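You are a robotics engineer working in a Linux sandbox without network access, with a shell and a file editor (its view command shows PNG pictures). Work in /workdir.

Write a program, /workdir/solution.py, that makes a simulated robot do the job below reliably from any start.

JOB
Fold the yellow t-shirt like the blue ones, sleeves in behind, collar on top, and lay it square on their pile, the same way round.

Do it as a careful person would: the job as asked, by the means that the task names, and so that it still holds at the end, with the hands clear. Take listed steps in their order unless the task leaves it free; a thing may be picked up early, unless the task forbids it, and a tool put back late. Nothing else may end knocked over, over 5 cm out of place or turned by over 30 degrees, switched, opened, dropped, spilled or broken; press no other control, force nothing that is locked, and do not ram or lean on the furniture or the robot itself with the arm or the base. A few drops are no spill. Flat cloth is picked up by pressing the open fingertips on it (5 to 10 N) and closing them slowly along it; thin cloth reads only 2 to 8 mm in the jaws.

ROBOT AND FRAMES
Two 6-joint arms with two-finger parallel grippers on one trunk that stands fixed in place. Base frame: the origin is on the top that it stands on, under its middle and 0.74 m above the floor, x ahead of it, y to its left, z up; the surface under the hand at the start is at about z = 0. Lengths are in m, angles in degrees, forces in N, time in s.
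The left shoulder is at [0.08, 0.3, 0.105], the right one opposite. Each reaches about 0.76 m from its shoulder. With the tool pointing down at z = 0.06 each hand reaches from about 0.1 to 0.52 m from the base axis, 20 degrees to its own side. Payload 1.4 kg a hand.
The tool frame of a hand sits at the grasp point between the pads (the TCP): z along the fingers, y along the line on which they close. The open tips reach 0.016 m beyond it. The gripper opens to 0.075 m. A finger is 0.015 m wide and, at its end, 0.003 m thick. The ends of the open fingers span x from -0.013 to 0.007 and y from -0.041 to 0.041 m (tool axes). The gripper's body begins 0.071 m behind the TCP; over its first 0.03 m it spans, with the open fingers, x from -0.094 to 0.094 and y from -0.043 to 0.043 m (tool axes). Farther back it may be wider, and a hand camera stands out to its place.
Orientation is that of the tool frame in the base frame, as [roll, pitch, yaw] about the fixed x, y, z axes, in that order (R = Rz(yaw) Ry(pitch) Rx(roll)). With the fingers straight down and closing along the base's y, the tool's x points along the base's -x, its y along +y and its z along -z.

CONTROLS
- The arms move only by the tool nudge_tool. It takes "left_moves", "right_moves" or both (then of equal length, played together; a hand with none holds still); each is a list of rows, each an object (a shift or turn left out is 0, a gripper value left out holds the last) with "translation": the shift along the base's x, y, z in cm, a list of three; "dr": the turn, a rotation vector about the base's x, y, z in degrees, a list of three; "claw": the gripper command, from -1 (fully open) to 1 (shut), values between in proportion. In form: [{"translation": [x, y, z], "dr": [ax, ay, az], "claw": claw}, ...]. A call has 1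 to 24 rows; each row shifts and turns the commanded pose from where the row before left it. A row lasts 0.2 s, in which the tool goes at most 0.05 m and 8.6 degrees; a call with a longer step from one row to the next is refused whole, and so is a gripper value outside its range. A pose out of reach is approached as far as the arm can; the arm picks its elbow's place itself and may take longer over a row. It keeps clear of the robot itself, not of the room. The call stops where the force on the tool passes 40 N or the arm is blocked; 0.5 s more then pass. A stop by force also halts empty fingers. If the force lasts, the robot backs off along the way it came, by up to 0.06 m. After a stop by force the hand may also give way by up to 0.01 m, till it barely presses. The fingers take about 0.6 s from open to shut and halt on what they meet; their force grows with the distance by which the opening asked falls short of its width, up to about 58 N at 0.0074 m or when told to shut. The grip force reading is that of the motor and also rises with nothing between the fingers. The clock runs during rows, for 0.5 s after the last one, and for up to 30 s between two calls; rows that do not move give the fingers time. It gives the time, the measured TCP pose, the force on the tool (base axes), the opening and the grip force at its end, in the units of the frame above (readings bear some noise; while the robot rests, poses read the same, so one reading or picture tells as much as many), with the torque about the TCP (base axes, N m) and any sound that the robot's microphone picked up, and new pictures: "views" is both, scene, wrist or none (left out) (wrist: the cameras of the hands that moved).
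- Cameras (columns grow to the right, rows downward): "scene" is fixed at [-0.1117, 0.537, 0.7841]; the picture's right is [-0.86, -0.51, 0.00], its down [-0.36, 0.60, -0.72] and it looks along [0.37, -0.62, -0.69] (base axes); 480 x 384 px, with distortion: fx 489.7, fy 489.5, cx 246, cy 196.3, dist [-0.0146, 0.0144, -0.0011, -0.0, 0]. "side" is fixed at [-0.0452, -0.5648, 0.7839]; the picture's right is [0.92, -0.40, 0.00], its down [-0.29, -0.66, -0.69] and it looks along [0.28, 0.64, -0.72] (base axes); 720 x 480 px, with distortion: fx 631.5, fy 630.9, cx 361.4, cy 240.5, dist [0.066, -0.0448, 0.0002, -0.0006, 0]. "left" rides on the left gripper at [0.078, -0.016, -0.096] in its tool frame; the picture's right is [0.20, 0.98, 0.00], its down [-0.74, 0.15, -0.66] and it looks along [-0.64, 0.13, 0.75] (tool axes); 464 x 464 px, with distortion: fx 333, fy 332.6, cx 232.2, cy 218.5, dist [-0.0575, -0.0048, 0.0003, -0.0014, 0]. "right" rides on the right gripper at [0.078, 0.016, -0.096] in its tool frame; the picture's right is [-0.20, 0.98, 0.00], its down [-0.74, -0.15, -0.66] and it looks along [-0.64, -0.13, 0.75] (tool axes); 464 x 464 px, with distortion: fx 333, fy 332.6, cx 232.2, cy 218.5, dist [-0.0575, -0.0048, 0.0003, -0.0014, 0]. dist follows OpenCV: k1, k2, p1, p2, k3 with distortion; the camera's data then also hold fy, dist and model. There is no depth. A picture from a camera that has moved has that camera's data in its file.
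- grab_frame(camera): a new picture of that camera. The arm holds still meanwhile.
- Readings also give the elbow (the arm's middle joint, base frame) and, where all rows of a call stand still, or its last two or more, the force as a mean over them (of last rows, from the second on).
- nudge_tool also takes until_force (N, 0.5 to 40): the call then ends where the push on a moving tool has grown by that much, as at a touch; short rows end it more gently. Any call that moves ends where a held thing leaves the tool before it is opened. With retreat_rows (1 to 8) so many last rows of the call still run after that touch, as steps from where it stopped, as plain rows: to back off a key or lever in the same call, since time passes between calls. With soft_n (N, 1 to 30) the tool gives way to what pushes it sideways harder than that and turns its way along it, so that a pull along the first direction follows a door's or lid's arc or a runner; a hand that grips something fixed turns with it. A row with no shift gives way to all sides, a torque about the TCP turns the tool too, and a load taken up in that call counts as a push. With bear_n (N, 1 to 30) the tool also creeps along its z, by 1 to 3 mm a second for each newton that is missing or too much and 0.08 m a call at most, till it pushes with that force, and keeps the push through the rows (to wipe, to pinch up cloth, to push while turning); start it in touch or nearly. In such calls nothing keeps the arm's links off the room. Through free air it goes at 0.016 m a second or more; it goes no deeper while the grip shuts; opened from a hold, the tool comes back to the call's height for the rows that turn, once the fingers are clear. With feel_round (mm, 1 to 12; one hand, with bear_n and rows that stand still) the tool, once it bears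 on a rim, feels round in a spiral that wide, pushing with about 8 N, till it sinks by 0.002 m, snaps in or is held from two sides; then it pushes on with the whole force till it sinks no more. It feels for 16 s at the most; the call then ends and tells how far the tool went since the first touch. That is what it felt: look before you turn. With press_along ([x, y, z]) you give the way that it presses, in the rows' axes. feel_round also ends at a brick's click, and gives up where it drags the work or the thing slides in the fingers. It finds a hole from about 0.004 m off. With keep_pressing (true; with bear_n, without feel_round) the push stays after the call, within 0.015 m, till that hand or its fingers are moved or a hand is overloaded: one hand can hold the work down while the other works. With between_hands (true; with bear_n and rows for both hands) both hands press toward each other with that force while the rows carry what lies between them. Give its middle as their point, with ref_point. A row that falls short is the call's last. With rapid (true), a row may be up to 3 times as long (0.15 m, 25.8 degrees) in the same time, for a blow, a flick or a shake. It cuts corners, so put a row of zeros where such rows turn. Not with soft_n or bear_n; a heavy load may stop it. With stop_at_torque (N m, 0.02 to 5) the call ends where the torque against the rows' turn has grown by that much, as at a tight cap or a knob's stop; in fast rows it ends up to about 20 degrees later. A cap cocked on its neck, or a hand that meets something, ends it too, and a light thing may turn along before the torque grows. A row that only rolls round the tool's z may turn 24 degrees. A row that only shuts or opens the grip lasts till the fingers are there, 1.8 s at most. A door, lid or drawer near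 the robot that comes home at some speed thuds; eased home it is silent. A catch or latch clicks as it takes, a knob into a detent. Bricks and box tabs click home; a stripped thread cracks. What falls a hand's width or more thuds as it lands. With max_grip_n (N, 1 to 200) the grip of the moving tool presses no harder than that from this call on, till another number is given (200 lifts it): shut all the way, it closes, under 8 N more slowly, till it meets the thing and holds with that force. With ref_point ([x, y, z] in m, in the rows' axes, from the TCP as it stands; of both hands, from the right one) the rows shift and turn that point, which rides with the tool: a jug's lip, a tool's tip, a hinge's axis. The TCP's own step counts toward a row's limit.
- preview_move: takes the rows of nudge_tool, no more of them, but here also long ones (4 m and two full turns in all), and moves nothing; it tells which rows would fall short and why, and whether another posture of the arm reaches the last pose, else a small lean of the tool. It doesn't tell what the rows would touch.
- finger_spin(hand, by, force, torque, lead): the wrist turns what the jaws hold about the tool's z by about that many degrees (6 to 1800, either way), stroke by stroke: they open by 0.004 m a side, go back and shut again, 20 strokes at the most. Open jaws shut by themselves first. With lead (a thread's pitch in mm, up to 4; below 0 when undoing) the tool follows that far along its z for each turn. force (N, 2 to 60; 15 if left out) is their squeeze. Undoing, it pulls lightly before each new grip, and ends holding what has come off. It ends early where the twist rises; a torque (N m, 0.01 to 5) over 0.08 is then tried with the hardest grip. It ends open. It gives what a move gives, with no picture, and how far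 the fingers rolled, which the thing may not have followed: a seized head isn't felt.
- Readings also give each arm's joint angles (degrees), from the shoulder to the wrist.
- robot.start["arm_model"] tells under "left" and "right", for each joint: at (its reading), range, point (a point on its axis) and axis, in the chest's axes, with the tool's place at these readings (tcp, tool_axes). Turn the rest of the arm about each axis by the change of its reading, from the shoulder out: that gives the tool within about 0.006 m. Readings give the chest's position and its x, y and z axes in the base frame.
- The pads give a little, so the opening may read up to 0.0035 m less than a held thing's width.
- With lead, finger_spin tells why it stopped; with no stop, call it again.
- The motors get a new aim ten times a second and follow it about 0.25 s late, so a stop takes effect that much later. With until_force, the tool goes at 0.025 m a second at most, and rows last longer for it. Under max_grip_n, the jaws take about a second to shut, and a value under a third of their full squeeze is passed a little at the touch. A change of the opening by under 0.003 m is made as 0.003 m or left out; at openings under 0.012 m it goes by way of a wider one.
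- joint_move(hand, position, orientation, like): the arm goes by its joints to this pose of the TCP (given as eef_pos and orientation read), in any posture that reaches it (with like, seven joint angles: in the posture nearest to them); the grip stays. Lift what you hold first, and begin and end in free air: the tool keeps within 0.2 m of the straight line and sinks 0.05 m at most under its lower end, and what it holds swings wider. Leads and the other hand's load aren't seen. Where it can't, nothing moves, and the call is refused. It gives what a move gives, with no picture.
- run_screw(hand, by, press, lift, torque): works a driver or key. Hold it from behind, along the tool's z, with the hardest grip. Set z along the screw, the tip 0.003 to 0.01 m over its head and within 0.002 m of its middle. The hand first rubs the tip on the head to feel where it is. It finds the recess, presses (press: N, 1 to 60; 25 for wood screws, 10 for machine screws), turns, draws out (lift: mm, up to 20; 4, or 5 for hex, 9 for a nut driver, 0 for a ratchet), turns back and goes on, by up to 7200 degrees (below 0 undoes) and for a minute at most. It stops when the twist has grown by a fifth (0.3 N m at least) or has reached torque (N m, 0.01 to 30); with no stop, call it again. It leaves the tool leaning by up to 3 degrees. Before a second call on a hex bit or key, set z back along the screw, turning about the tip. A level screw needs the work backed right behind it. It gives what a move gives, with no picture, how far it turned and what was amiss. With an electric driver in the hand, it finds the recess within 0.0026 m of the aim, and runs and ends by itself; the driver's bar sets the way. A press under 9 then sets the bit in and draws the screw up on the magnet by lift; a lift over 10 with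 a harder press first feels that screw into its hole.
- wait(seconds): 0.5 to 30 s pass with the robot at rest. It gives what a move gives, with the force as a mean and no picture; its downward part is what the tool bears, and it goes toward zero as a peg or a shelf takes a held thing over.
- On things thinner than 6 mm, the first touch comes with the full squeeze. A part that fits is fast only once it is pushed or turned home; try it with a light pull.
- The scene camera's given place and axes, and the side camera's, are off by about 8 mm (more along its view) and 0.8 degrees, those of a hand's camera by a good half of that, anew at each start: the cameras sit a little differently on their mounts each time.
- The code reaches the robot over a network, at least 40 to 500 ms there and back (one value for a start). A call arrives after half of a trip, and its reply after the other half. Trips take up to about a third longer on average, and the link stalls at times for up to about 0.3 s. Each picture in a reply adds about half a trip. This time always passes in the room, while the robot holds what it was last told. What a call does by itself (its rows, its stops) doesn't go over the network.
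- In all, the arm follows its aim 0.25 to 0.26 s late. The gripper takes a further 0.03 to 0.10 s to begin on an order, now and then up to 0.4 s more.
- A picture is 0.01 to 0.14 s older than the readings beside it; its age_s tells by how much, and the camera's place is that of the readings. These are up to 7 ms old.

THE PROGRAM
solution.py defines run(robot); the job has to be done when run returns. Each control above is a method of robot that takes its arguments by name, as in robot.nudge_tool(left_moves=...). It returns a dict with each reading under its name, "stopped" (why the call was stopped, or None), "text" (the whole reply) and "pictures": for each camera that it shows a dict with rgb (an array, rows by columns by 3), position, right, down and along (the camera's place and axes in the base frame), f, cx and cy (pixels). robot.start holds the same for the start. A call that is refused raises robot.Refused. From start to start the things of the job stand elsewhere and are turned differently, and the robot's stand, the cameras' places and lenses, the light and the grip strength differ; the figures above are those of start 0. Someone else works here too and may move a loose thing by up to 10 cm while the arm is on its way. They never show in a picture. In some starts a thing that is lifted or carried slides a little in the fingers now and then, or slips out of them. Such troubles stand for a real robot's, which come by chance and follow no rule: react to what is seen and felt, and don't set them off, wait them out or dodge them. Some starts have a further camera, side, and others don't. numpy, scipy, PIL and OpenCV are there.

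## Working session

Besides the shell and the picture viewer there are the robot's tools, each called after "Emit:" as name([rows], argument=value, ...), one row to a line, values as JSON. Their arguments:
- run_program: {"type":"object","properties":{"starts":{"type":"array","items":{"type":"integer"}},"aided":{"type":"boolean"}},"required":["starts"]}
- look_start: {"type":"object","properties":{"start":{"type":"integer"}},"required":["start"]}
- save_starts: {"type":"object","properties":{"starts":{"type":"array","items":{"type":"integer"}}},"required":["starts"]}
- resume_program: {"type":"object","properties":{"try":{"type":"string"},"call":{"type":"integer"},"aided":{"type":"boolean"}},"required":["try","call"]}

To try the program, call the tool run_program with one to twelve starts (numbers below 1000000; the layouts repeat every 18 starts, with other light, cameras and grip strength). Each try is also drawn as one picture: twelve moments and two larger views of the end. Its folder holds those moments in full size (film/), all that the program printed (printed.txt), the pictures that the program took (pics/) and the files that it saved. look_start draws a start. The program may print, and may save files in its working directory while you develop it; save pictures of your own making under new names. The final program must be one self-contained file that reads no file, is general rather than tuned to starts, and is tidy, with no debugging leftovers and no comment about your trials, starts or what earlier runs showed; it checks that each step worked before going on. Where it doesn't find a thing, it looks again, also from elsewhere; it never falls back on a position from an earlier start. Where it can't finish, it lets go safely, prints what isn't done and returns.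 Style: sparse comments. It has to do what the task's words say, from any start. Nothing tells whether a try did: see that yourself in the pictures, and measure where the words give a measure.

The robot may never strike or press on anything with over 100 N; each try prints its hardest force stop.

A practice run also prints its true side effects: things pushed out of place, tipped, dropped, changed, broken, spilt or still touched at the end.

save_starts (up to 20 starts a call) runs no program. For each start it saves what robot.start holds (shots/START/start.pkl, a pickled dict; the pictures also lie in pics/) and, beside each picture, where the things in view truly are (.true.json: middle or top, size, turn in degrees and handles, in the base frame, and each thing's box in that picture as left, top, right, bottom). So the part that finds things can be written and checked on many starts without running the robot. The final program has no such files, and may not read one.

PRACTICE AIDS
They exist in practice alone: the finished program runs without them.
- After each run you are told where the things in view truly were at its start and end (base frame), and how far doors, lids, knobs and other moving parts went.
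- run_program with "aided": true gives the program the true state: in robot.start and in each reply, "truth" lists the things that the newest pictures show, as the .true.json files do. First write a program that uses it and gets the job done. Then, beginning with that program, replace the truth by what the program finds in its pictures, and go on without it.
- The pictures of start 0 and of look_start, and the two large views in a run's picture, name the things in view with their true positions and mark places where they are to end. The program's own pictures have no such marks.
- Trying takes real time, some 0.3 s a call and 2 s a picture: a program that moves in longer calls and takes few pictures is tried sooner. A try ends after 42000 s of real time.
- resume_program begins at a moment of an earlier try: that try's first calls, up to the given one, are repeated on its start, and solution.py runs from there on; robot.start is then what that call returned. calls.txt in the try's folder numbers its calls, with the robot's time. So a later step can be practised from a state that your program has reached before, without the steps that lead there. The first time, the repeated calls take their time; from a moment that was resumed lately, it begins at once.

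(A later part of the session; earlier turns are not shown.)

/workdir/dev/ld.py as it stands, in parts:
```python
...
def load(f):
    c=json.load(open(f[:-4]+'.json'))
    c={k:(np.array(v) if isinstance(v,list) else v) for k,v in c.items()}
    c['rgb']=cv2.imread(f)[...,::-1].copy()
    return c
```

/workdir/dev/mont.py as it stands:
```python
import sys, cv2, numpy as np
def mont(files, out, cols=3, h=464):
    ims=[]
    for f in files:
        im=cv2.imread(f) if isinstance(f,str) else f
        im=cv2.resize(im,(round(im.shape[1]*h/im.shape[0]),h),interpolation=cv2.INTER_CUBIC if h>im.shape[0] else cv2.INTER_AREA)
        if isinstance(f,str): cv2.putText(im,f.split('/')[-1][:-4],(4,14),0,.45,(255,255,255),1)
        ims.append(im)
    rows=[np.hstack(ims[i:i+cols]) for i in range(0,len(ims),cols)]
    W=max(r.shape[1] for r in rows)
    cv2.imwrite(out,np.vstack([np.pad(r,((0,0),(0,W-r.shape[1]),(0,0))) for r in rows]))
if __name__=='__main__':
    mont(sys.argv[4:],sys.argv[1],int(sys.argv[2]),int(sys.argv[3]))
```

```bash
cd /workdir; cat src/e_shirt.py src/f_job.py
```

```text
# The t-shirt. Its own coordinates run across from the middle and up from the hem.

HALF = np.array([(.143, 0), (.143, .215), (.185, .205), (.228, .285), (.125, .348), (.048, .383), (0, .372)])
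OUTLINE = np.vstack([HALF, HALF[-2::-1] * (-1, 1)])
BODY = np.delete(OUTLINE, [2, 3, 9, 10], 0)
CENTRE = np.array([0, .19])
HEM_CORNER, CUFF, PRINT = HALF[0], HALF[3], np.array([0, .232])
POINTS = {(name, s): (HALF[i] * (s, 1), unit(inward) * (s, 1)) for s in (1, -1) for name, i, inward in (
    ('hem', 0, (-1, 1)), ('cuff', 3, (-7, -2)), ('shoulder', 4, (-1, -2)), ('neck', 5, (0, -1)))}
SHEET = np.array([.33, 0])


def along(polygon, step):
    ends = np.vstack([polygon, polygon[:1]])
    run = np.r_[0, np.cumsum(dist(ends[1:], ends[:-1]))]
    return np.stack([np.interp(np.arange(0, run[-1], step), run, c) for c in ends.T], -1)


def rim(mask):
    contours = cv2.findContours(mask.astype(np.uint8), cv2.RETR_EXTERNAL, cv2.CHAIN_APPROX_NONE)[0]
    return ORIGIN + CELL * max(contours, key=len)[:, 0, ::-1]


def lookup(field, p):
    i = ((p - ORIGIN) / CELL + .5).astype(np.int32)
    return field[i[..., 0].clip(0, field.shape[0] - 1), i[..., 1].clip(0, field.shape[1] - 1)]


def rotated(p, a):
    c, s = np.cos(a), np.sin(a)
    return np.stack([c * p[..., 0] - s * p[..., 1], s * p[..., 0] + c * p[..., 1]], -1)


IN_SHIRT, IN_BODY = (depth_in(fill(polygon - CENTRE + SHEET)) for polygon in (OUTLINE, BODY))
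STITCHES = np.vstack([along(OUTLINE, .03), OUTLINE]) - CENTRE
BULKS = GRID[::20, ::20][IN_SHIRT[::20, ::20] > 0] - SHEET
SURE = np.where(lookup(IN_BODY, STITCHES + SHEET) > -.015, 1, .5)


def cover(p, normal, offset):
    """How far inside the cloth from the other side of a fold a point of the t-shirt lies."""
    p = p - CENTRE
    return lookup(IN_SHIRT, p - 2 * (p @ normal - offset) * normal + SHEET)


def exposure(p, normal, offset):
    return .02 if abs((p - CENTRE) @ normal - offset) < .03 else -cover(p, normal, offset)


class Shape:
    """What the cameras show of the t-shirt from above."""

    def __init__(self, rig, views, height=None):
        maps = [colours(v, height or rig.ground(GRID) + .005) for v in views]
        self.seen = sum(m[3] for m in maps)
        yellow = np.min([np.where(m[3], np.maximum(m[0], m[2] < 3.1), 9) for m in maps], 0)
        votes = sum((m[0] > .24) & m[3] for m in maps)
        mask = (yellow > .24) & (votes > 0) & morph(rig.table, cv2.MORPH_DILATE, .1)
        mask = largest(morph(morph(mask, cv2.MORPH_OPEN, .002), cv2.MORPH_CLOSE, .004))
        self.mask = ndimage.binary_fill_holes(mask)
        self.points, self.depth = GRID[self.mask], depth_in(self.mask)
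        self.area = len(self.points) * CELL ** 2
        red = np.max([m[4] * m[3] * (m[2] > 2.8) for m in maps], 0) > .5
        self.print = GRID[morph(red & (self.depth > .002), cv2.MORPH_OPEN, .002)]
        self.hidden = (self.seen == 0) & (self.depth > -.01)
        self.printed = len(self.print) > 25
        if self.area:
            self.rim, self.middle = rim(self.mask), self.points.mean(0)

    def tip(self, near, out, within=.04):
        """The point of the rim near a place that stands out farthest in a direction."""
        return self.rim[((self.rim - near) @ out - 2 * hinge(dist(self.rim, near) - within)).argmax()]

    def grasp(self, edge, bias=0.):
        return Grasp(edge, unit(unit(self.points[dist(self.points, edge) < .05].mean(0) - edge) + bias))

    def bluntness(self):
        return sample(blur(self.mask, 10), self.rim)


class Lie:
    """The t-shirt's outline, shrunk by wrinkles and with at most one fold, fitted to a shape."""

    def __init__(self, shape, anchors=()):
        self.shape, rng = shape, np.random.default_rng(0)
        self.edge = shape.rim[np.linspace(0, len(shape.rim) - 1, 56).astype(int)]
        self.anchors = list(anchors) + ([(PRINT, shape.print.mean(0))] if shape.printed else [])
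        turns = np.radians(range(0, 360, 12))
        X = np.array([(0, 0, a, b, d, .97, .97) for a, b, d in product(turns, turns, (0, .03, .06, .09, .12, .16))]
                     + [(0, 0, a, 0, .3, s, s) for a in turns for s in (.88, .97)])
        seeds = []
        for x in X[np.argsort(self.misfit(X, .03))[:600]]:
            if all(abs(wrap(x[2] - x[3] - s[2] + s[3])) > .4 or abs(x[4] - s[4]) > .05 for s in seeds):
                seeds.append(x)
        X = np.array(seeds[:24])
        for spread in .88 ** np.arange(28):
            trials = X[:, None] + spread * rng.normal(size=(len(X), 60, 7)) * (.012, .012, .12, .15, .018, .025, .025)
            trials[:, 0] = X
            cost = self.misfit(trials, .015 + .015 * spread)
            X = trials[np.arange(len(X)), cost.argmin(1)][np.argsort(cost.min(1))[:max(4, int(34 * spread))]]
        self.error = self.misfit(X[0], .015)
        self.origin, self.turn, self.normal, self.offset, self.size = (a[0] for a in self.unpack(X[0]))
        self.flap = ((BULKS * self.size) @ self.normal > self.offset).mean()

    def unpack(self, X):
        X = X[..., None, :]
        normal, offset, turn, size = heading(X[..., 3]), X[..., 4], X[..., 2] - X[..., 3], X[..., 5:]
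        beyond = dot(BULKS, normal) - offset
        alone = 1 - .5 * (lookup(IN_SHIRT, BULKS - 2 * beyond[..., None] * normal + SHEET) > 0)
        middle = ((BULKS - 2 * hinge(beyond)[..., None] * normal) * alone[..., None]).sum(-2) / alone.sum(-1)[..., None]
        return self.shape.middle + X[..., :2] - rotated(middle[..., None, :], turn), turn, normal, offset, size

    def misfit(self, X, scale):
        origin, turn, normal, offset, size = self.unpack(X)

        def laid(p):
            p = p * size
            return origin + rotated(p - 2 * hinge(dot(p, normal) - offset)[..., None] * normal, turn)

        def loss(e):
            return np.log1p((e / scale) ** 2).mean(-1)

        p = rotated(self.edge - origin, -turn)
        room = offset - dot(p, normal)
        both = p / size + SHEET, (p + 2 * room[..., None] * normal) / size + SHEET
        shirt, body = (np.minimum(room, np.maximum(*(lookup(f, q) for q in both))) for f in (IN_SHIRT, IN_BODY))
        total = loss(np.maximum(hinge(-shirt) + .5 * hinge(shirt), body)) + loss(.11 * (size[..., 0, :] - 1))
        total += loss(hinge(-lookup(self.shape.depth, laid(STITCHES))) * SURE)
        if self.anchors:
            own, places = np.moveaxis(self.anchors, 1, 0)
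            total += .15 * np.minimum(*(loss(hinge(dist(laid(own * (s, 1) - CENTRE), places) - .03)) for s in (1, -1)))
        return scale * np.sqrt(total)

    def place(self, p):
        p = (p - CENTRE) * self.size
        return self.origin + rotated(p - 2 * hinge(p @ self.normal - self.offset)[..., None] * self.normal, self.turn)

    def exposure(self, p):
        return exposure(p, self.normal, self.offset)

    def face(self):
        """1 if the main part lies front up, -1 if front down, 0 if that can't be told."""
        beyond = (PRINT - CENTRE) @ self.normal - self.offset
        if abs(beyond) < .03 or not self.shape.printed and cover(PRINT, self.normal, self.offset) > -.015:
            return 0
        return (1 if self.shape.printed else -1) * (1 if beyond < 0 else -1)

    def grasp(self, name):
        """A grasp at a named point and the point of the t-shirt that it holds, or None if that isn't free."""
        own, inward = POINTS[name]
        place = self.place(own)
        out = unit(place - self.place(own + .01 * inward))
        edge = self.shape.tip(place, out)
        if dist(edge, place) > .05 or self.exposure(own + .015 * inward) < .01:
            return None
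        return self.shape.grasp(edge), own + inward * (BITE + np.clip(.7 * (place - edge) @ out, 0, .02))


# The job: spread the t-shirt face down, fold in both sides, fold the hem onto the collar, turn it over onto the pile.

class Frame:
    """Axes on the table; also takes arrays of them."""

    def __init__(self, origin, u, v):
        self.origin, self.u, self.v = origin, u, v

    def __call__(self, p):
        return self.origin + self.direction(p)

    def __getitem__(self, i):
        return Frame(self.origin[i], self.u[i], self.v[i])

    def direction(self, d):
        return d[0] * self.u + d[1] * self.v

    def own(self, p):
        return (p - self.origin) @ np.array([self.u, self.v]).T


def upright(origin, v):
    return Frame(origin, -across(v), v)


def lay_frames():
    """Every way to lay a held edge down: its middle, its direction from right to left, and the way the cloth trails."""
    x, y, a, s = (g.ravel() for g in np.meshgrid(np.arange(.06, .6, .02), np.arange(-.44, .45, .02),
                                                 np.radians(np.arange(-30, 211, 10)), (1, -1)))
    return Frame(np.c_[x, y], heading(a), s[:, None] * across(heading(a)))


def lattice(width, first, last):
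    return list(product(np.linspace(-.5, .5, 5) * width, np.linspace(first, last, 7)))


def mirrored(p, on, normal):
    return p - 2 * ((p - on) @ normal) * normal


class Job:
    def __init__(self, robot):
        self.rig = Rig(robot)
        self.place, self.anchors, self.released, self.moves = None, [], [], 0
        self.folds = (.08, .093) if VARIANT['two'] else (.067, .097)

    def observe(self, radius=.28, height=None):
        rig = self.rig
        views = rig.look(dist(GRID, self.place) < radius)
        for _ in range(4):
            shape = Shape(rig, views, height)
            if shape.area < .01:
                region = rig.table
            elif len(views) == 2:
                region = shape.depth > -.04
            elif shape.hidden.sum() > 25 and len(views) < 8:
                region = morph(shape.hidden, cv2.MORPH_DILATE, .025)
            else:
                break
            views += rig.look(region, views)
        else:
            raise Unfinished('the yellow t-shirt was not found')
        pile = Pile(views, rig.table)
        if pile.whole and abs(np.sort(pile.size) - np.sort(rig.pile.size)).max() < .012 and not shape.mask[
                morph(pile.mask, cv2.MORPH_DILATE, .008)].any():
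            pile.way = max((pile.way, -pile.way, across(pile.way), -across(pile.way)), key=rig.pile.way.dot)
            pile.size, rig.pile = rig.pile.size, pile
        self.place = shape.middle
        note(self, views, shape)
        return shape

    def floor(self, frame, points):
        """How unfit the table is under these points."""
        rig = self.rig
        stand = (dist(GRID, 0) < .07) | (abs(GRID[..., 0] - .06) < .05) & (abs(abs(GRID[..., 1]) - .31) < .11)
        field = blur(600 * hinge(.01 - depth_in(rig.table)) + 25 * rig.ground(GRID, .015) / Pile.HEIGHT
                     + 40 * (stand | morph(rig.clutter, cv2.MORPH_DILATE, .03)), 4)
        return np.mean([lookup(field, frame(p)) for p in points], 0)

    def side_fold(self, s):
        """A point of the line on which one side is folded in, and that line's outward normal."""
        hem, top = self.folds
        return np.array([s * hem, 0]), unit((s * .365, hem - top))

    def folding_cost(self, shirt):
        """How hard it is to fold a t-shirt that lies in this frame and to bring it to the pile."""
        cost = 3 * self.floor(shirt, lattice(.19, 0, .38)) + self.floor(
            shirt, [p * (s, 1) for s in (1, -1) for p in (*HALF[:5], np.array([.143, .1]), np.array([.17, .28]))])
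        for s in (1, -1):
            ends = [POINTS[name, s][0] - (s * BITE, 0) for name in ('hem', 'cuff')]
            cost = cost + easiest(([shirt(p) for p in ends], [shirt.u] * 2),
                                  ([shirt(mirrored(p, *self.side_fold(s))) for p in ends], [shirt.u] * 2))
        if VARIANT['two']:
            cost = cost + easiest(*(([shirt((s * .075, v)) for s in (1, -1)], [shirt.v] * 2) for v in (.01, .35)))
        else:
            cost = cost + easiest(*(([shirt((0, v))], [shirt.v]) for v in (.01, .36)))
        return cost + 3 * np.minimum(*(self.carrying_cost(h, shirt((0, .2)), shirt.v)[0] for h in HANDS))

    def carrying_cost(self, h, held, v):
        pile = self.rig.pile
        end = pile.middle - .08 * pile.way
        roll, turn = wrist_turn(h, held, v, end, angle(pile.way) - angle(-v))
        return roll + reach_cost(h, held, v) + reach_cost(h, end, pile.way) + reach_cost(h, end + .15 * pile.way), turn

    def laying_cost(self, frames, grasps, span, length):
        ends = [frames((SIDE[h] * span / 2, 0)) for h in grasps]
        cost = holding_cost(tuple(grasps), ends, [frames.direction((-SIDE[h] * span, .4)) for h in grasps])
        starts = [p + (length + .05) * frames.v for p in ends]
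        for h, p in zip(grasps, starts):
            r = dist(p, foot(h)[:2])
            cost += (hinge(r - .58) / .03) ** 2 + (hinge(.24 - r) / .03) ** 2 + (hinge(.07 - p[:, 0]) / .03) ** 2
        if len(grasps) == 2:
            cost += crossing_cost(*starts) + .3 * self.swing(grasps, frames.u) ** 2
        return cost

    @staticmethod
    def swing(grasps, u):
        return wrap(angle(u) - np.pi / 2) - wrap(angle(grasps['left'].held - grasps['right'].held) - np.pi / 2)

    @staticmethod
    def assign(grasps, *later):
        stations = [([g.held for g in grasps], [g.inward for g in grasps]), *later]
        hands = min(choices(len(grasps)), key=lambda hands: sum(holding_cost(hands, *s) for s in stations) + sum(
            dist(g.held, foot(h)[:2]) for h, g in zip(hands, grasps)))
        return {h: grasps[hands.index(h)] for h in HANDS if h in hands}

    def act(self, grasps, path, **style):
        self.moves += 1
        if self.moves > MOST_MOVES:
            raise Unfinished('the t-shirt could not be folded neatly and stacked')
        done = self.rig.handle(grasps, path, **style)
        if done is not None:
            self.released = [p[:2] for p, _ in path[-1].values()]
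        return done

    def lay(self, grasps, span, length, frame):
        """Lifts the cloth till it hangs free, then draws it down onto the table."""
        two = len(grasps) == 2
        middle = np.mean([g.held for g in grasps.values()], 0)
        half = (grasps['left'].held - grasps['right'].held) / 2 if two else 0 * frame.u
        swing = self.swing(grasps, frame.u) if two else 0
        start, top, path = frame((0, length + .05)), length + .03, []

        def add(m, z, t):
            arm = heading(angle(half) + swing * t) * (dist(half, 0) * (1 - t) + span / 2 * t)
            path.append({})
            for h, g in grasps.items():
                goal = frame.direction((-.7 * SIDE[h] * two, 1))
                twist = swing + wrap(angle(goal) - angle(g.inward) - swing, np.pi)
                jaws, p = rotated(g.inward, twist * t), m + SIDE[h] * arm
                path[-1][h] = at(p, max(z, self.rig.ground(p, .03) + .01)), jaws * np.sign(jaws @ goal if z < .02 else 1)

        for t in np.linspace(0, 1, 6)[1:]:
            add(middle + (start - middle) * t ** 1.5, .05 + (top - .05) * min(1, 1.25 * t), t)
        for t in np.linspace(0, 1, 6)[1:]:
            add(start + (frame((0, .045)) - start) * t, top + (.035 - top) * t, 1)
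        add(frame.origin, .01, 1)
        done = self.act(grasps, path)
        if done is not None:
            self.place = frame((0, length / 2))
        return done

    def lay_out(self, grasps, span, length):
        """Lays the cloth where both hands can get at its corners."""
        frames = lay_frames()
        cost = self.laying_cost(frames, grasps, span, length) + 1.5 * dist(frames((0, length / 2)), (.27, 0))
        cost += self.floor(frames, lattice(max(.17, .85 * span), .01, length))
        pairs = [[(s * (span / 2 + .02), 0), (s * .115, .275)] for s in (1, -1)] if span else [[(0, 0), (0, length)]]
        for pair in pairs:
            cost += easiest(([frames(p) for p in pair], [None] * 2))
        log('LAY', 'span %.3f cost %.1f' % (span, cost.min()))
        return self.lay(grasps, span, length, frames[cost.argmin()])

    def plan_side_lay(self, lie, s):
        """Cost, grasps, span and frame for hanging the t-shirt from one side's hem corner and cuff, or None."""
        found = [lie.grasp((name, s)) for name in ('hem', 'cuff')]
        if not all(found):
            return None
        (first, hem), (second, cuff) = found
        grasps = self.assign([first, second])
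        line = unit(cuff - hem) * (1 if grasps['left'] is second else -1)
        own = Frame((hem + cuff) / 2, line, across(line) * np.sign(across(line) @ (CENTRE - hem)))
        frames, span = lay_frames(), dist(hem, cuff)
        shirts = Frame(frames(own.own(np.zeros(2))), *(frames.direction(own.own(own.origin + d)) for d in np.eye(2)))
        cost = self.laying_cost(frames, grasps, span, .41) + self.folding_cost(shirts)
        cost += 12 * (dot(across(shirts.u), shirts.v) * lie.face() > 0)
        best = cost.argmin()
        messy = any(dist(g.edge, p) < .06 for g in grasps.values() for p in self.released)
        total = cost[best] + 4 * messy + easiest(([first.held, second.held], [first.inward, second.inward]))
        return total, grasps, span, frames[best], [(p, shirts[best](p)) for p in (hem, cuff)]

    def hang_by_side(self, lie):
        plans = [plan for plan in (self.plan_side_lay(lie, s) for s in (1, -1)) if plan and plan[0] < 70]
        if plans:
            cost, grasps, span, frame, anchors = min(plans, key=lambda plan: plan[0])
            log('SIDE LAY cost %.1f span %.3f face' % (cost, span), lie.face(), frame.origin, frame.u, frame.v)
            if self.lay(grasps, span, .41, frame):
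                self.anchors = anchors
        return bool(plans)

    def hang_by_pair(self, lie):
        """Hangs the t-shirt from two known points, such that one side's hem corner and cuff come to lie free."""
        found = [g for g in map(lie.grasp, POINTS) if g]
        options = []
        for (first, a), (second, b) in combinations(found, 2):
            normal = across(unit(b - a))
            free = max(min(exposure(POINTS[name, s][0], normal, (a - CENTRE) @ normal) for name in ('hem', 'cuff'))
                       for s in (1, -1))
            again = sum(dist(g.edge, p) < .05 for g in (first, second) for p in self.released)
            cost = easiest(([first.held, second.held], [first.inward, second.inward]))
            if dist(a, b) > .22 and free > .012 and cost < 25:
                length = abs((OUTLINE - a) @ normal).max()
                options.append((cost + 5 * again ** 2 - 100 * min(free, .05), [first, second], dist(a, b), length))
        if options:
            _, grasps, span, length = min(options, key=lambda o: o[0])
            log('PAIR')
            self.lay_out(self.assign(grasps), min(span, .425), length)
        return bool(options)

    def hang_by_tips(self, shape):
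        """The end that hangs lowest is a corner, and what hangs lowest from a corner is the one opposite."""
        cost = .3 * shape.bluntness() + self.rig.ground(shape.rim, .04) + .004 * np.minimum(
            *(reach_cost(h, shape.rim) for h in HANDS))
        if not self.released:
            return self.lay_out(self.assign([shape.grasp(shape.rim[cost.argmin()])]), 0, .42)
        near = shape.rim[(dist(shape.rim, self.released[0]) + cost).argmin()]
        far = shape.rim[(cost - np.min([dist(shape.rim, p) for p in self.released], 0)).argmin()]
        ends = [shape.grasp(p) for p in (near, far)]
        log('TIPS', 'length %.3f' % dist(near, far))
        if len(self.released) == 1 and dist(near, far) > (.35 if self.drapes > 1 else .415) and easiest(
                ([g.held for g in ends], [g.inward for g in ends])) < 25:
            return self.lay_out(self.assign(ends), min(dist(near, far) - .008, .425), .27)
        return self.lay_out(self.assign(ends[1:]), 0, .44)

    def spread(self, shape):
        """Works on till the t-shirt lies flat and face down. Returns its shape and frame."""
        self.drapes, side_lays = 0, 0
        while True:
            lie, self.anchors = Lie(shape, self.anchors), []
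            known = lie.error < .012 and shape.area > .056
            v = heading(lie.turn + np.pi / 2)
            shirt = upright(lie.origin - v * CENTRE[1] * lie.size[1], v)
            log('LIE area %.3f error %.1f flap %.2f size' % (shape.area, 1000 * lie.error, lie.flap), lie.size, 'print', len(shape.print), 'face', lie.face())
            if known and not shape.printed and lie.flap < .1 and lie.size.min() > .88 and self.folding_cost(shirt) < 60:
                return shape, shirt
            if known and (self.hang_by_side(lie) or self.hang_by_pair(lie)):
                self.drapes = 0
            elif self.hang_by_tips(shape):
                self.drapes = self.drapes + 1 if len(self.released) == 1 else 0
            shape = self.observe()

    def fold_over(self, grasps, on, normal, height):
        """Takes the grasped points over a line, to their mirror images."""
        ends = [mirrored(g.held, on, normal) for g in grasps]
        grasps = self.assign(grasps, (ends, [mirrored(g.inward, 0, normal) for g in grasps]))
        path = []
        for t in np.linspace(0, 1, 7)[1:]:
            path.append({})
            for h, g in grasps.items():
                d, goal = (g.held - on) @ normal, mirrored(g.inward, 0, normal)
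                p, jaws = g.held - 2 * t * d * normal, rotated(g.inward, t * wrap(angle(goal) - angle(g.inward), np.pi))
                z = max(self.rig.ground(g.held) * (1 - t), self.rig.ground(p, .02)) + height + .9 * d * np.sin(np.pi * t)
                path[-1][h] = at(p, z), jaws * np.sign(jaws @ goal if t == 1 else 1)
        return self.act(grasps, path, pace=.025)

    def fold_side(self, shape, shirt, s):
        on, normal = self.side_fold(s)
        on, normal = shirt(on), shirt.direction(normal)
        grasps = [shape.grasp(shape.tip(shirt(POINTS[name, s][0]), shirt.direction(out), .055), -.6 * normal)
                  for name, out in (('hem', (s * .75, -.66)), ('cuff', (s * .96, .27)))]
        log('FOLD SIDE', s, [shirt.own(g.edge) for g in grasps])
        return self.fold_over(grasps, on, normal, .011)

    def strip(self, shape, shirt):
        """The frame of the folded cloth, set on its lower edge, with its edges at every centimetre up from there."""
        for _ in range(2):
            u, v = shirt.own(shape.points).T
            levels = np.arange(np.percentile(v, 2), np.percentile(v, 97), .01)
            edges = np.array([np.percentile(u[abs(v - level) < .006], (0, 100)) for level in levels])
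            inner = slice(2, -2)
            slope, middle = np.polyfit(levels[inner], edges[inner].mean(1), 1)
            low, high = np.percentile(v[abs(u - middle - slope * v) < .055], (.3, 99.7))
            shirt = upright(shirt((middle + slope * low, low)), shirt.direction(unit((slope, 1))))
        log('STRIP length %.3f' % (high - low), '\n', edges[::3].T)
        return shirt, high - low, edges

    def fold(self, shape, shirt):
        sides = sorted((1, -1), key=lambda s: min(dist(shirt((s * .15, .15)), p) for p in self.released))
        for s in sides:
            for _ in range(3):
                done = self.fold_side(shape, shirt, s)
                shape = self.observe(.26)
                if done is not None:
                    break
        shirt, length, edges = self.strip(shape, shirt)
        for _ in range(3):
            if VARIANT['two']:
                grasps = [Grasp(shape.rim[dist(shape.rim, shirt((s * .062, -.01))).argmin()], shirt.v, at(-.36 * s * shirt.u, -1))
                          for s in (1, -1)]
            else:
                grasps = [Grasp(shape.rim[dist(shape.rim, shirt((0, -.01))).argmin()], shirt.v)]
            log('HALF')
            done = self.fold_over(grasps, shirt((0, length - .204)), -shirt.v, .02)
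            shape = self.observe(.2)
            if done is not None:
                break
        return shape, shirt

    def stack(self, shape, shirt):
        rig = self.rig
        packet, length, edges = self.strip(shape, shirt)
        grasp = Grasp(packet.origin, packet.v)
        h = min(HANDS, key=lambda h: self.carrying_cost(h, grasp.held, packet.v)[0])
        cost, turn = self.carrying_cost(h, grasp.held, packet.v)
        way, hang, top = rig.pile.way, length - BITE, Pile.HEIGHT
        end = rig.pile.middle - way * (length / 2 - BITE)
        log('CARRY', h, 'cost %.1f turn %.0f' % (cost, np.degrees(turn)))
        lifted, start = grasp.held + .6 * hang * packet.v, end + (hang + .015) * way
        stops = [(at(grasp.held + (lifted - grasp.held) * t ** 1.5, .02 + (hang + .03) * t), packet.v) for t in (.33, .67, 1)]
        stops += [(at(lifted + (start - lifted) * t, hang + top + .035), rotated(packet.v, turn * t)) for t in np.linspace(0, 1, 6)[1:]]
        stops += [(at(start + (end + .03 * way - start) * t, top + hang + (.035 - hang) * t), -way) for t in (0, .33, .67, 1)]
        stops += [(at(end, top + .016), way)]
        done = self.act({h: grasp}, [{h: stop} for stop in stops], pace=.03, turn=15)
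        if done is not None:
            self.place = rig.pile.middle
        shape = self.observe(.2, top + .008 if done else None)
        if done is None:
            return self.stack(shape, packet)
        self.strip(shape, upright(rig.pile.middle, way))
        log('ON PILE', np.percentile(upright(rig.pile.middle, way).own(shape.points), (0, 1, 99, 100), axis=0).T)

    def work(self):
        shape = Shape(self.rig, self.rig.survey())
        self.place = shape.middle if shape.area else np.array([.3, 0])
        self.stack(*self.fold(*self.spread(self.observe(.2))))
```

```bash
cd /workdir; cat dev/x3.py dev/devlog.py dev/fake3.py dev/sheet.py dev/ops.sh dev/fk.sh dev/x2.py dev/c11.py mk2.sh
```

```text
MOST_MOVES = 12
VARIANT.update(pinned=START // 18 % 2, sweep=START // 36 % 2, two=START // 72 % 2)


def note(job, views, shape):
    job.count = getattr(job, 'count', -1) + 1
    t = true_shirt(job.rig)
    log('NOTE', job.count, 'views', len(views), 'hidden', shape.hidden.sum(), 'cpu %.0f' % time.process_time(), t and (t['lies_open'], t['top_z']))
    dump('step%d' % job.count, job.rig, views, anchors=job.anchors, released=job.released, centre=shape.middle, clutter=np.packbits(job.rig.clutter))


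def run(robot):
    job = Job(Spy(robot))
    try:
        job.work()
    except Unfinished as why:
        print(why)
    except Exception:
        import traceback
        log(traceback.format_exc())
        print(traceback.format_exc()[-300:])


import os, pickle, time
LOG = open('log.txt', 'w', buffering=1)
START = int(os.getcwd().split('start')[-1].split('_')[0]) if 'start' in os.getcwd() else 0
np.set_printoptions(suppress=True, linewidth=190, precision=3)
T0 = time.time()


def log(*a):
    print(*a, file=LOG)


def true_shirt(rig):
    return next((t for t in rig.reply.get('truth', []) if 'yellow' in t['name']), None)


def dump(name, rig, views, **more):
    vs = [dict(v.__dict__, rgb=cv2.imencode('.png', v.rgb)[1], open=np.packbits(v.open)) for v in views]
    pickle.dump(dict(views=vs, truth=true_shirt(rig), errors=rig.errors, table=np.packbits(rig.table), commanded=rig.commanded,
                     pile=rig.pile and (rig.pile.middle, rig.pile.way, rig.pile.size), **more), open(name + '.pkl', 'wb'))


class Spy:
    def __init__(s, robot):
        s.robot, s.start, s.Refused = robot, robot.start, robot.Refused

    def __getattr__(s, name):
        def call(**kw):
            t = time.time()
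            if name == 'nudge_tool' and kw.get('views') == 'none' and any(r['claw'] > .9 for h in HANDS for r in kw.get(h + '_moves', [])):
                kw['views'] = 'scene'
            r = getattr(s.robot, name)(**kw)
            if name == 'preview_move' and 'every' not in r['text']:
                log('  PREVIEW', r['text'][:230])
            if name == 'joint_move':
                log('  JOINT MOVE', np.array(kw['position']), r[kw['hand'] + '_eef_pos'], r['clock'])
            if name == 'nudge_tool':
                log('  %4.0f +%3.0fs t=%.1f n=%d' % (t - T0, time.time() - t, r['clock'], len(kw.get('left_moves') or kw.get('right_moves'))),
                    *['%s %s F%s op %.4f %.0f' % (h[0], np.array(r[h + '_eef_pos']), np.round(r[h + '_wrist_force']).astype(int), r[h + '_opening'], r[h + '_grip_force']) for h in HANDS],
                    r['stopped'] or '', *[l[:200] for l in r['text'].split('\n') if 'reach' in l or 'sound' in l])
            return r
        return call
"""Stand-in with an origami cloth, to catch crashes and bad plans before a slow try."""
import sys,os,pickle,json,time,glob,numpy as np
st=int(sys.argv[1]); os.makedirs(f'/tmp/f_start{st}',exist_ok=True); os.chdir(f'/tmp/f_start{st}')
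for f in glob.glob('*'): os.remove(f)
exec(compile(open('/workdir/solution.py').read(),'/workdir/solution.py','exec'))
L=st%18; FAULT=float(sys.argv[2]) if len(sys.argv)>2 else 0
def truth(s):
    T={}
    for c in ('side','scene'):
        for t in json.load(open(f'/workdir/shots/{s}/pics/000_{c}.true.json'))['things']: T[(t['name'],tuple(t['centre']))]=t
    return list(T.values())
class Fake:
    class Refused(Exception): pass
    def __init__(s):
        s.start=pickle.load(open(f'/workdir/shots/{L}/start.pkl','rb')); s.st=dict(s.start); s.T=truth(L)
        s.rng=rng=np.random.default_rng(st); n=blur(rng.normal(size=GRID.shape[:2]),2.5)*.8
        table=(GRID[...,0]<.64)&(abs(GRID[...,1])<.42)
        for f in glob.glob('/workdir/runs/0*/survey.pkl'):
            if int(f.split('start')[1].split('/')[0].split('_')[0])%18==L: table=depth_in(np.unpackbits(pickle.load(open(f,'rb'))['table'])[:table.size].reshape(table.shape)>0)>-.01
        s.tex=np.clip(np.array([200,150,95.])*np.exp(n)[...,None],0,255).astype(np.uint8); s.tex[~table]=(120,115,110)
        p=max([t for t in s.T if 'blue' in t['name']],key=lambda t:t['centre'][2]); s.w=w=heading(np.radians(p['yaw']+90)); s.pc=np.array(p['centre'][:2]); d=GRID-s.pc
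        s.top=0*s.tex; s.top[(abs(d@w)<.092)&(abs(d@across(w))<.082)]=(90,115,160); s.top[(abs(dist(d,w*.09)-.05)<.004)&(d@w<.092)]=(50,65,100)
        s.y=dict(next(t for t in s.T if 'yellow' in t['name']))
        s.M=GRID[fill(OUTLINE-CENTRE+SHEET)]-SHEET+CENTRE; s.X=np.array(s.y['centre'][:2])+rotated((s.M-CENTRE)*.5,rng.uniform(0,7)); s.up=0*s.M[:,0]-1; s.z=0*s.up; s.onpile=False
        s.pose={h:forward(h,np.delete(s.start[h+'_joint angles'],2))[:2] for h in HANDS}; s.p0=dict(s.pose); s.claw={h:-1 for h in HANDS}; s.trail=[]; s.held={}
        s.start=s.reply(list(s.start['pictures']))
    def reply(s,cams):
        r=dict(s.st,stopped=None,text='',pictures={},truth=[s.y])
        for h in HANDS:
            p,R=s.pose[h]; r[h+'_joint angles']=np.insert(inverse(h,p,R),2,0).tolist(); r[h+'_eef_pos']=p.tolist(); r[h+'_opening']=max(.003*(h in s.held),(1-s.claw[h])*.0375)
        if not cams: return r
        tex=s.tex.copy(); top=s.top.copy(); o=np.argsort(s.z,kind='stable'); col=np.where(((abs(s.M-PRINT)<(.033,.01)).all(1)&(s.up>0))[:,None],(200,60,45),(190,145,42))[o]
        for a,b in product((0,1),(0,1)):
            i=np.floor(cells(s.X[o])).astype(int)+(a,b); i=i.clip(0,(429,619)); tex[i[:,0],i[:,1]]=col; k=s.top[i[:,0],i[:,1]].any(-1)|s.onpile; top[i[k,0],i[k,1]]=col[k]
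        for c in cams:
            pic=dict(s.st['pictures'][c],dist=np.zeros(5))
            if c in HANDS:
                (p,R),(p0,R0)=s.pose[c],s.p0[c]; pic['position']=p+R@R0.T@(np.array(pic['position'])-p0)
                for k in ('right','down','along'): pic[k]=R@R0.T@pic[k]
            v,u=np.indices(pic['rgb'].shape[:2]); d=np.stack([(u-pic['cx'])/pic['f'],(v-pic['cy'])/pic['fy'],0*u+1],-1)@np.array([pic[k] for k in('right','down','along')])
            im=[]
            for t,z in ((tex,0.002),(top,.04)):
                P=cells(pic['position']-d*(pic['position'][2]-z)/np.minimum(d[...,2:],-.01)).astype(np.float32); im.append(cv2.remap(t,P[...,1],P[...,0],int(z<.01)))
            pic['rgb']=np.where(im[1].any(-1,keepdims=True),im[1],im[0]); r['pictures'][c]=pic
        return r
    def tip(s,h): return s.pose[h][0]+s.pose[h][1]@TIP
    def preview_move(s,**kw): return dict(text='every row is in reach')
    def joint_move(s,**kw): return s.reply([])
    def wait(s,**kw): return s.reply([])
    def nudge_tool(s,views='none',**kw):
        n=len(kw.get('left_moves') or kw['right_moves']); assert n<=24; worst=1; wq=0
        for i in range(n):
            for h in HANDS:
                if h+'_moves' not in kw: continue
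                r=kw[h+'_moves'][i]; d=np.array(r['translation'])/100; w=np.array(r['dr']); assert dist(d,0)<=.05 and dist(w,0)<=8.6
                p,R=s.pose[h]; s.pose[h]=p+d,Rot.from_rotvec(w,degrees=True).as_matrix()@R
                if r['claw']>.97>=s.claw[h]:
                    e=dist(s.X,s.tip(h)[:2])
                    if e.min()<.015 and s.rng.random()>FAULT:
                        k=np.nonzero(e<e.min()+.003)[0]; s.held[h]=k[s.z[k].argmax()],s.tip(h)[:2],s.pose[h][1][:2,1]
                s.claw[h]=r['claw']
            q=np.concatenate([inverse(h,*s.pose[h]) for h in HANDS]); c=clearance(q); wq=(i,n,q.round().astype(int),list(s.held)) if c<worst else wq; worst=min(worst,c)
            if s.held:
                s.trail.append(np.mean([s.tip(h) for h in s.held],0))
                if all(s.claw[h]<=.9 for h in s.held): s.dropped(np.array(s.trail)); s.trail=[]; s.held={}
        if worst<.003: print('FAKE tight',round(s.st['clock']),worst.round(3),*wq)
        s.st['clock']+=.2*n+.9
        return s.reply(HANDS if views!='none' else [])
    def dropped(s,T):
        hs=list(s.held); K=[s.held[h][0] for h in hs]; P=np.array([s.tip(h)[:2] for h in hs]); P0=np.array([s.held[h][1] for h in hs])
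        if dist(P,P0).max()<.02 and T[:,2].max()<.08: return
        V=unit(T[np.nonzero(T[:,2]>T[-1,2]+.06)[0][-1] if T[:,2].max()>T[-1,2]+.06 else 0,:2]-P.mean(0))
        if dist(P.mean(0),s.pc)<.14 and len(hs)==1 and T[:,2].max()<.31:
            v=unit(s.X.mean(0)-P0[0]); v=s.held[hs[0]][2]*np.sign(s.held[hs[0]][2]@v); v=unit(v); j=unit(s.pose[hs[0]][1][:2,1]); j=j*np.sign(j@V)
            turned=s.pose[hs[0]][1][:2,1]@V*(s.held[hs[0]][2]@v)<0; d=s.X-P0[0]
            s.X=P[0]+np.outer(d@v,j)+np.outer(d@across(v),across(j))*(-1 if turned else 1); s.onpile=True
            if turned: s.up*=-1; s.z*=-1
        elif T[:,2].max()<.21:
            if len(hs)==2:
                m=(P+P0)/2; n=across(unit(m[1]-m[0])) if dist(*m)>.2 else unit((P0-P).sum(0)); n=n*np.sign(n@(P0-P).sum(0))
            else: n=unit(P0[0]-P[0])
            e=(s.X-(P+P0).mean(0)/2)@n; k=e>0; s.X=s.X-2*np.outer(e*k,n); s.up[k]*=-1; s.z[k]=2*s.z.max()+1-s.z[k]
        elif len(hs)==1:
            d=s.M-s.M[K[0]]; a=wrap(angle(d)-angle(CENTRE-s.M[K[0]])); r=dist(d,0); b=np.arcsin(np.sin(a*7))*.13
            s.X=P[0]+np.outer(r*np.cos(b),V)+np.outer(r*np.sin(b),across(V)); s.up=0*r-1; s.z=0*r; s.onpile=False
        else:
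            A,B=s.M[K]; l=unit(B-A); U=unit(P[1]-P[0]); W=across(U)*np.sign(across(U)@V); d=s.M-(A+B)/2; b=d@across(l)
            s.X=P.mean(0)+np.outer(d@l,U)+np.outer(abs(b),W); s.up=np.sign(b)*np.sign(across(U)@V); s.z=np.sign(b)*s.rng.choice((1,-1))+1.; s.onpile=False
            if abs(dist(A,B)-dist(*P))>.03: print('FAKE span',dist(A,B).round(3),dist(*P).round(3))
    def grab_frame(s,camera): return s.reply([camera])
t=time.time(); f=Fake(); run(f); d=f.X-f.pc; k=dist(f.M,(0,.35)).argmin()
print('START',st,'clock %.0f cpu %.0f'%(f.st['clock'],time.time()-t),'u',np.percentile(d@across(f.w),(0,100)).round(3),'v',np.percentile(d@f.w,(0,100)).round(3),'collar',(d[k]@np.array([across(f.w),f.w]).T).round(3),'up',f.up[k],'top',f.z[k]==f.z.max())
exec(open('/workdir/dev/use.py').read())
run=sys.argv[1]; H=int(sys.argv[2]); cols=int(os.environ.get('C',0)); rows=[]; R=float(os.environ.get('R',.27))
for a in sys.argv[3:]:
    s,_,pick=a.partition(':')
    fs=sorted(glob.glob(f'/workdir/runs/{run}_start{s}/step*.pkl'),key=lambda f:int(f.split('step')[-1][:-4])); rows.append([])
    if pick: fs=eval('fs[%s]'%pick.replace('_',':')) if '_' in pick else [fs[int(i)] for i in pick.split(',')]
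    for f in fs:
        rig,V,d=undump(f); t=d['truth']; im=show(fused(V,rig.ground(GRID)+.008)); mark(im,t)
        c=t['centre'] if t else d.get('centre',(.3,0))
        im=crop(im,c[:2],R); im=cv2.resize(im,(H,H),interpolation=cv2.INTER_AREA if H<len(im) else cv2.INTER_CUBIC)
        cv2.putText(im,'%s.%s %s'%(s,f.split('step')[-1][:-4],d.get('what','')),(3,12),0,.42,(255,255,255),1); rows[-1].append(im)
if cols: mont([x for r in rows for x in r+[0*r[0]]*(-len(r)%cols*('P' in os.environ))],'/workdir/v/a.png',cols,H)
else: n=max(map(len,rows)); mont([x for r in rows for x in r+[0*r[0]]*(n-len(r))],'/workdir/v/a.png',n,H)
#!/bin/sh
r=$1; shift
for s in "$@"; do echo "== $s"; awk '/^NOTE/{printf "\n%s: ",$2} /^LIE/{printf "a%s e%s f%s [%s %s p%s f%s ",$3,$5,$7,$9,$10,$(NF-2),$NF} /^(SIDE|PAIR|TIPS|FOLD|HALF|CARRY|MISSED|LOST)/{printf "%s ",$1} /^LAY/{printf "span%s ",$3} /PREVIEW/{printf "pv "} END{print ""}' /workdir/runs/${r}_start$s/log.txt | tr -d '[]'; done
#!/bin/sh
cd /workdir; echo "$@" | tr ' ' '\n' | OMP_NUM_THREADS=1 OPENBLAS_NUM_THREADS=1 xargs -P2 -I{} sh -c 'python3 dev/fake3.py {} $MISS 2>&1 | tail -6 | tr "\n" " "; echo "ops $(grep -c ^handle /tmp/f_start{}/log.txt)"'


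def run(robot):
    log(time.ctime())
    rig = Rig(robot)
    rng = np.random.default_rng(START)
    home = np.tile([10, 0, 85, 80, 90, 0.], 2)
    rig.play(rig.route(home, [-.07, -.07]))
    out = []

    def rand(h, p):
        for _ in range(30):
            R = tool_axes(rng.uniform(0, 6.3, 1), rng.normal(0, .35, 1), np.abs(rng.normal(0, .25 + 2 * p[2], 1)), unit(at(p[:2] - foot(h)[:2])))[0]
            q = inverse(h, p, R)
            if slack(q).min() > 7:
                return q
    t0 = time.time()
    while time.time() - t0 < 150:
        mode = rng.choice(3, p=[.6, .25, .15])
        z = rng.choice([.03, .03, .08, .2])
        if mode == 0:
            c = np.array([rng.uniform(.12, .52), rng.uniform(-.3, .3), z]); d = at(heading(rng.normal(np.pi / 2, .8))) * rng.uniform(.03, .15)
            A, B = c + d, c - d
        else:
            B = np.array([.35, -.35, .15])
            A = at(foot('left')[:2] + heading(rng.uniform(-1.6, .6)) * rng.uniform(.08, .16), z) if mode == 1 else at(heading(rng.uniform(-.5, 1.6)) * rng.uniform(.03, .14), z)
        qa, qb = rand('left', A), rand('right', B)
        if qa is None or qb is None:
            continue
        goal = np.r_[qa, qb]
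        if clearance(goal) > -.005:
            continue
        ts = np.linspace(0, 1, 120)
        Q = rig.commanded + (goal - rig.commanded) * ts[:, None]
        a, b = (balls(*forward(h, Q[:, 6 * i:6 * i + 6])) for i, h in enumerate(HANDS))
        g = np.minimum(gaps_between(a, b).min(1), gaps_to_body(a).min(1))
        i = np.argmax(g < .04)
        j = np.argmax(g < -.025) or 119
        if i < 50 or j - i < 4:
            continue
        ts = np.r_[np.linspace(0, ts[i], 7), np.linspace(ts[i], ts[j], 19)[1:]]
        Q = rig.commanded + (goal - rig.commanded) * ts[:, None]
        moves = {}
        for k, h in enumerate(HANDS):
            p, R, _ = forward(h, Q[:, 6 * k:6 * k + 6])
            moves[h + '_moves'] = [dict(translation=((p[n + 1] - p[n]) * 100).tolist(), dr=Rot.from_matrix(R[n + 1] @ R[n].T).as_rotvec(degrees=True).tolist()) for n in range(24)]
        try:
            r = robot.preview_move(**moves)
        except robot.Refused as e:
            continue
        out.append((Q, r['text'], mode))
    pickle.dump(out, open('prev2.pkl', 'wb'))
    log(len(out), time.ctime(), list(r))
import sys,pickle,glob,re,collections
exec(open('/workdir/src/a_kin.py').read())
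np.set_printoptions(suppress=True,linewidth=190,precision=3)
Qs=[];Y=[];M=[];cnt=collections.Counter()
for f in sorted(glob.glob('/workdir/runs/*/prev2.pkl')):
    for Q,t,mode in pickle.load(open(f,'rb')):
        if 'every' in t:
            for k in (12,18,24): Qs.append(Q[k]);Y.append(0);M.append(mode)
            cnt[mode,'ok']+=1; continue
        F=re.findall(r'(\w+) hand would fall short: row (\d+)[^(]*\(row (\d+): ([^;]*);',t)
        h,n,_,why=min(F,key=lambda f:int(f[1])); n=int(n); cnt[mode,h,why,len(F)]+=1
        if 'meet' not in why: continue
        Qs.append(Q[n]);Y.append(1 if 'other' in why else 2 if h=='left' else 3);M.append(mode)
        if n>1: Qs.append(Q[n-1]);Y.append(0);M.append(mode)
Qs=np.array(Qs);Y=np.array(Y);M=np.array(M)
if __name__=='__main__':
  for k,v in sorted(cnt.items(),key=str): print(v,k)
  a,b=(balls(*forward(h,Qs[:,6*i:6*i+6])) for i,h in enumerate(HANDS))
  g1=gaps_between(a,b).min(1); ga=gaps_to_body(a); gb=gaps_to_body(b)
  for m in range(3):
    for y,g in ((1,g1),(2,ga.min(1)),(3,gb.min(1))):
        k=(M==m)&(Y==y)
        if k.any(): print(m,y,k.sum(),np.percentile(g[k],[0,5,25,50,75,95,100]))
    k=(M==m)&(Y==0); print(m,0,k.sum(),np.percentile(np.minimum(g1,np.minimum(ga.min(1),gb.min(1)))[k],[0,5,25,50,75,95,100]))
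  for m in range(3): print(np.bincount(ga[(Y==2)&(M==m)].argmin(1),minlength=19))
#!/bin/sh
cd /workdir; if [ $# -gt 0 ]; then cat src/[a-y]*.py dev/devlog.py "$@" > solution.py; else cat src/*.py > solution.py; fi; python3 -m py_compile solution.py
```

View /workdir/v/a.png

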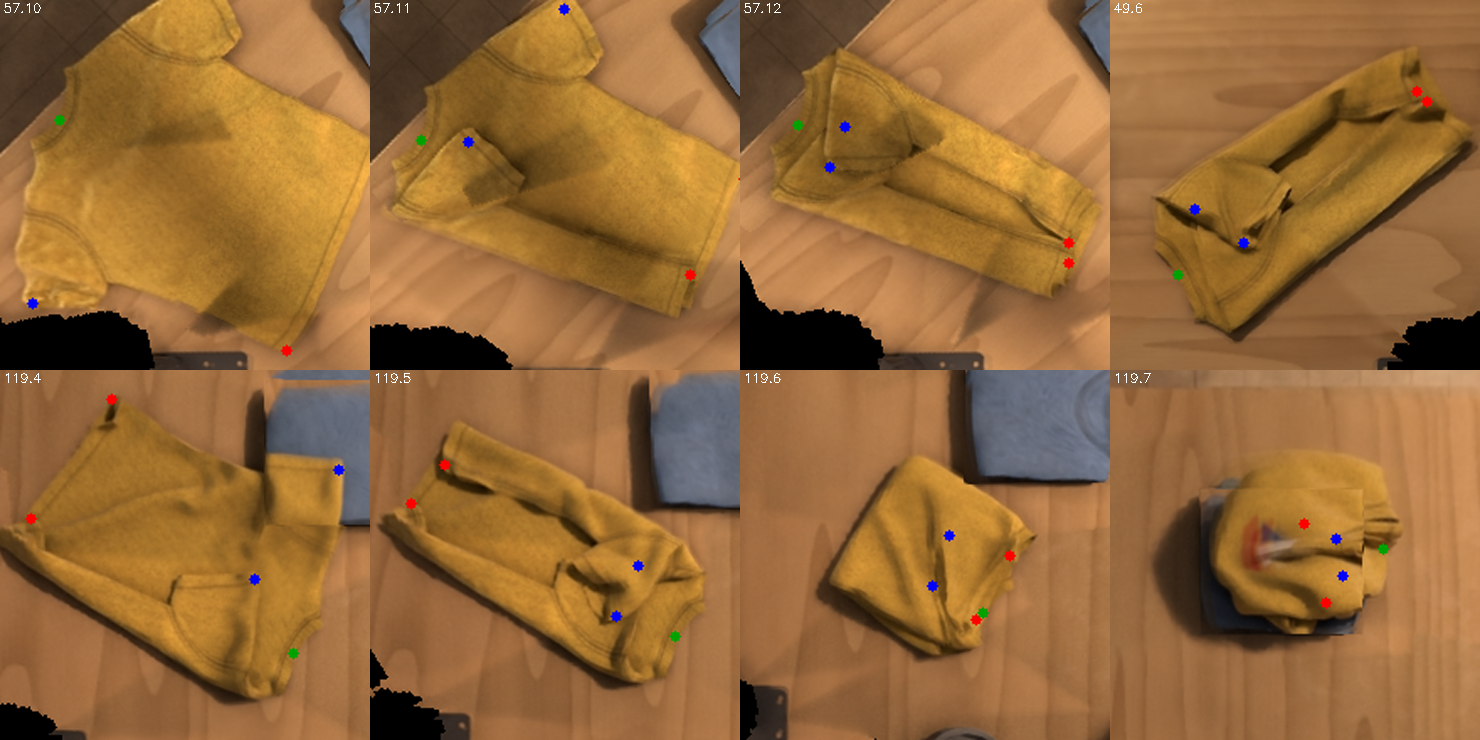

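```bash
cd /workdir; cat dev/use.py; grep -h -o "PREVIEW.*" runs/011_*/log.txt | sed 's/[0-9.]\+/N/g' | sort | uniq -c | sort -rn | head; ls runs/011_start119; tail -5 runs/011_start119/calls.txt | cut -c1-200; python3 - <<'E'
import pickle
d=pickle.load(open('/workdir/runs/011_start119/step7.pkl','rb')); print(d['truth'])
d=pickle.load(open('/workdir/runs/011_start119/step6.pkl','rb')); print(d['truth'])
E
```

```text
import glob,sys,pickle,json,time,os
for f in sorted(glob.glob('/workdir/src/[a-y]*.py')): exec(compile(open(f).read(),f,'exec'))
sys.path.insert(0,'/workdir/dev')
from mont import mont
np.set_printoptions(suppress=True,linewidth=190,precision=3)
def show(im): return np.ascontiguousarray(im[::-1,::-1,::-1])
def px(p): return (np.array(GRID.shape[1::-1])-1-cells(p)[...,::-1]).round().astype(np.int32)
def edge(im,mask,col):
    cv2.drawContours(im,cv2.findContours(np.ascontiguousarray(mask[::-1,::-1]).astype(np.uint8),cv2.RETR_LIST,cv2.CHAIN_APPROX_NONE)[0],-1,col,1)
def truth(s):
    T={}
    for c in ('side','scene','left','right'):
        try:
            for t in json.load(open(f'/workdir/shots/{s}/pics/000_{c}.true.json'))['things']: T[(t['name'],tuple(t['centre']))]=t
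        except Exception: pass
    return list(T.values())
def true_pile(s): return max([t for t in truth(s) if 'blue' in t['name']],key=lambda t:t['centre'][2])
def undump(f):
    d=pickle.load(open(f,'rb')); V=[]
    for x in d['views']:
        v=View.__new__(View); v.__dict__.update(x); v.rgb=cv2.imdecode(x['rgb'],1); v.open=np.unpackbits(x['open'])[:v.rgb[...,0].size].reshape(v.rgb.shape[:2]); V.append(v)
    rig=Rig.__new__(Rig); rig.errors=d['errors']; rig.table=np.unpackbits(d['table'])[:GRID[...,0].size].reshape(GRID.shape[:2])>0
    rig.pile=Pile.__new__(Pile); rig.pile.middle,rig.pile.way,rig.pile.size=d['pile']
    return rig,V,d
def fused(V,z):
    o=[v.overhead(z) for v in V]; w=[(cv2.distanceTransform(m.astype(np.uint8),2,3).clip(0,8)*(-unit(at(GRID)-v.eye)[...,2])**12)[...,None]**2 for (a,m),v in zip(o,V)]
    g=[110/np.median(a[m][:,1]) for a,m in o]
    return np.clip(sum(a*k*x for (a,m),k,x in zip(o,w,g))/(sum(w)+1e-12),0,255).astype(np.uint8)
def crop(im,c,r=.29):
    x,y=px(np.array(c)); n=int(r/CELL); im=np.pad(im,((n,n),(n,n),(0,0))); return np.ascontiguousarray(im[y:y+2*n,x:x+2*n])
def mark(im,t):
    if t:
        for p,col in zip(t['own_corners']+[t['neck']],[(0,0,255),(0,0,255),(255,0,0),(255,0,0),(0,160,0)]): cv2.circle(im,tuple(px(np.array(p)).tolist()),3,col,-1)
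     22 PREVIEW left hand would fall short: row N, N, N (row N: the arm would meet the robot's body; short by N m and N degrees; another posture of the arm reaches the last pose)
     12 PREVIEW left hand would fall short: row N, N (row N: the arm would meet the robot's body; short by N m and N degrees; another posture of the arm reaches the last pose)
      9 PREVIEW right hand would fall short: row N, N, N (row N: the arm would meet the robot's body; short by N m and N degrees; another posture of the arm reaches the last pose)
      7 PREVIEW left hand would fall short: row N (row N: the arm would meet the robot's body; short by N m and N degrees; another posture of the arm reaches the last pose)
      6 PREVIEW right hand would fall short: row N, N (row N: the arm would meet the robot's body; short by N m and N degrees; another posture of the arm reaches the last pose)
      6 PREVIEW left hand would fall short: row N, N, N, N, N (row N: the arm would meet the robot's body; short by N m and N degrees; another posture of the arm reaches the last pose)
      6 PREVIEW left hand would fall short: row N, N, N (row N: the arm would meet the robot's body; short by N m and N degrees; no clear posture reaches the last pose from here; it does with the tool turned by [-N, -N, N] degree
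      4 PREVIEW left hand would fall short: row N, N, N, N, N, N (row N: the arm would meet the robot's body; short by N m and N degrees; another posture of the arm reaches the last pose)
      3 PREVIEW right hand would fall short: row N, N, N, N (row N: the arm would meet the robot's body; short by N m and N degrees; another posture of the arm reaches the last pose)
      2 PREVIEW right hand would fall short: row N (row N: the arm would meet the robot's body; short by N m and N degrees; another posture of the arm reaches the last pose)
calls.txt
film
film.png
log.txt
pics
printed.txt
solution.py
step0.pkl
step1.pkl
step2.pkl
step3.pkl
step4.pkl
step5.pkl
step6.pkl
step7.pkl
65 228.4 s nudge_tool
66 234.2 s nudge_tool
67 235.4 s nudge_tool
68 240.3 s nudge_tool
69 242.4 s nudge_tool
{'name': 'yellow t-shirt', 'centre': [0.431, -0.125, 0.061], 'corners': [[0.504, -0.044, 0.054], [0.36, -0.062, 0.056], [0.372, -0.212, 0.049], [0.511, -0.211, 0.047]], 'top_z': 0.093, 'own_corners': [[0.469, -0.136, 0.049], [0.375, -0.161, 0.049], [0.451, -0.175, 0.042], [0.407, -0.182, 0.06]], 'lies_open': 0.25, 'neck': [0.438, -0.229, 0.065]}
{'name': 'yellow t-shirt', 'centre': [0.251, 0.033, 0.012], 'corners': [[0.217, 0.144, 0.018], [0.138, -0.017, 0.002], [0.272, -0.092, 0.011], [0.366, 0.058, 0.017]], 'top_z': 0.037, 'own_corners': [[0.173, -0.026, 0.004], [0.251, -0.066, 0.009], [0.213, 0.027, 0.016], [0.273, 0.005, 0.007]], 'lies_open': 0.29, 'neck': [0.183, -0.035, 0.002]}
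```

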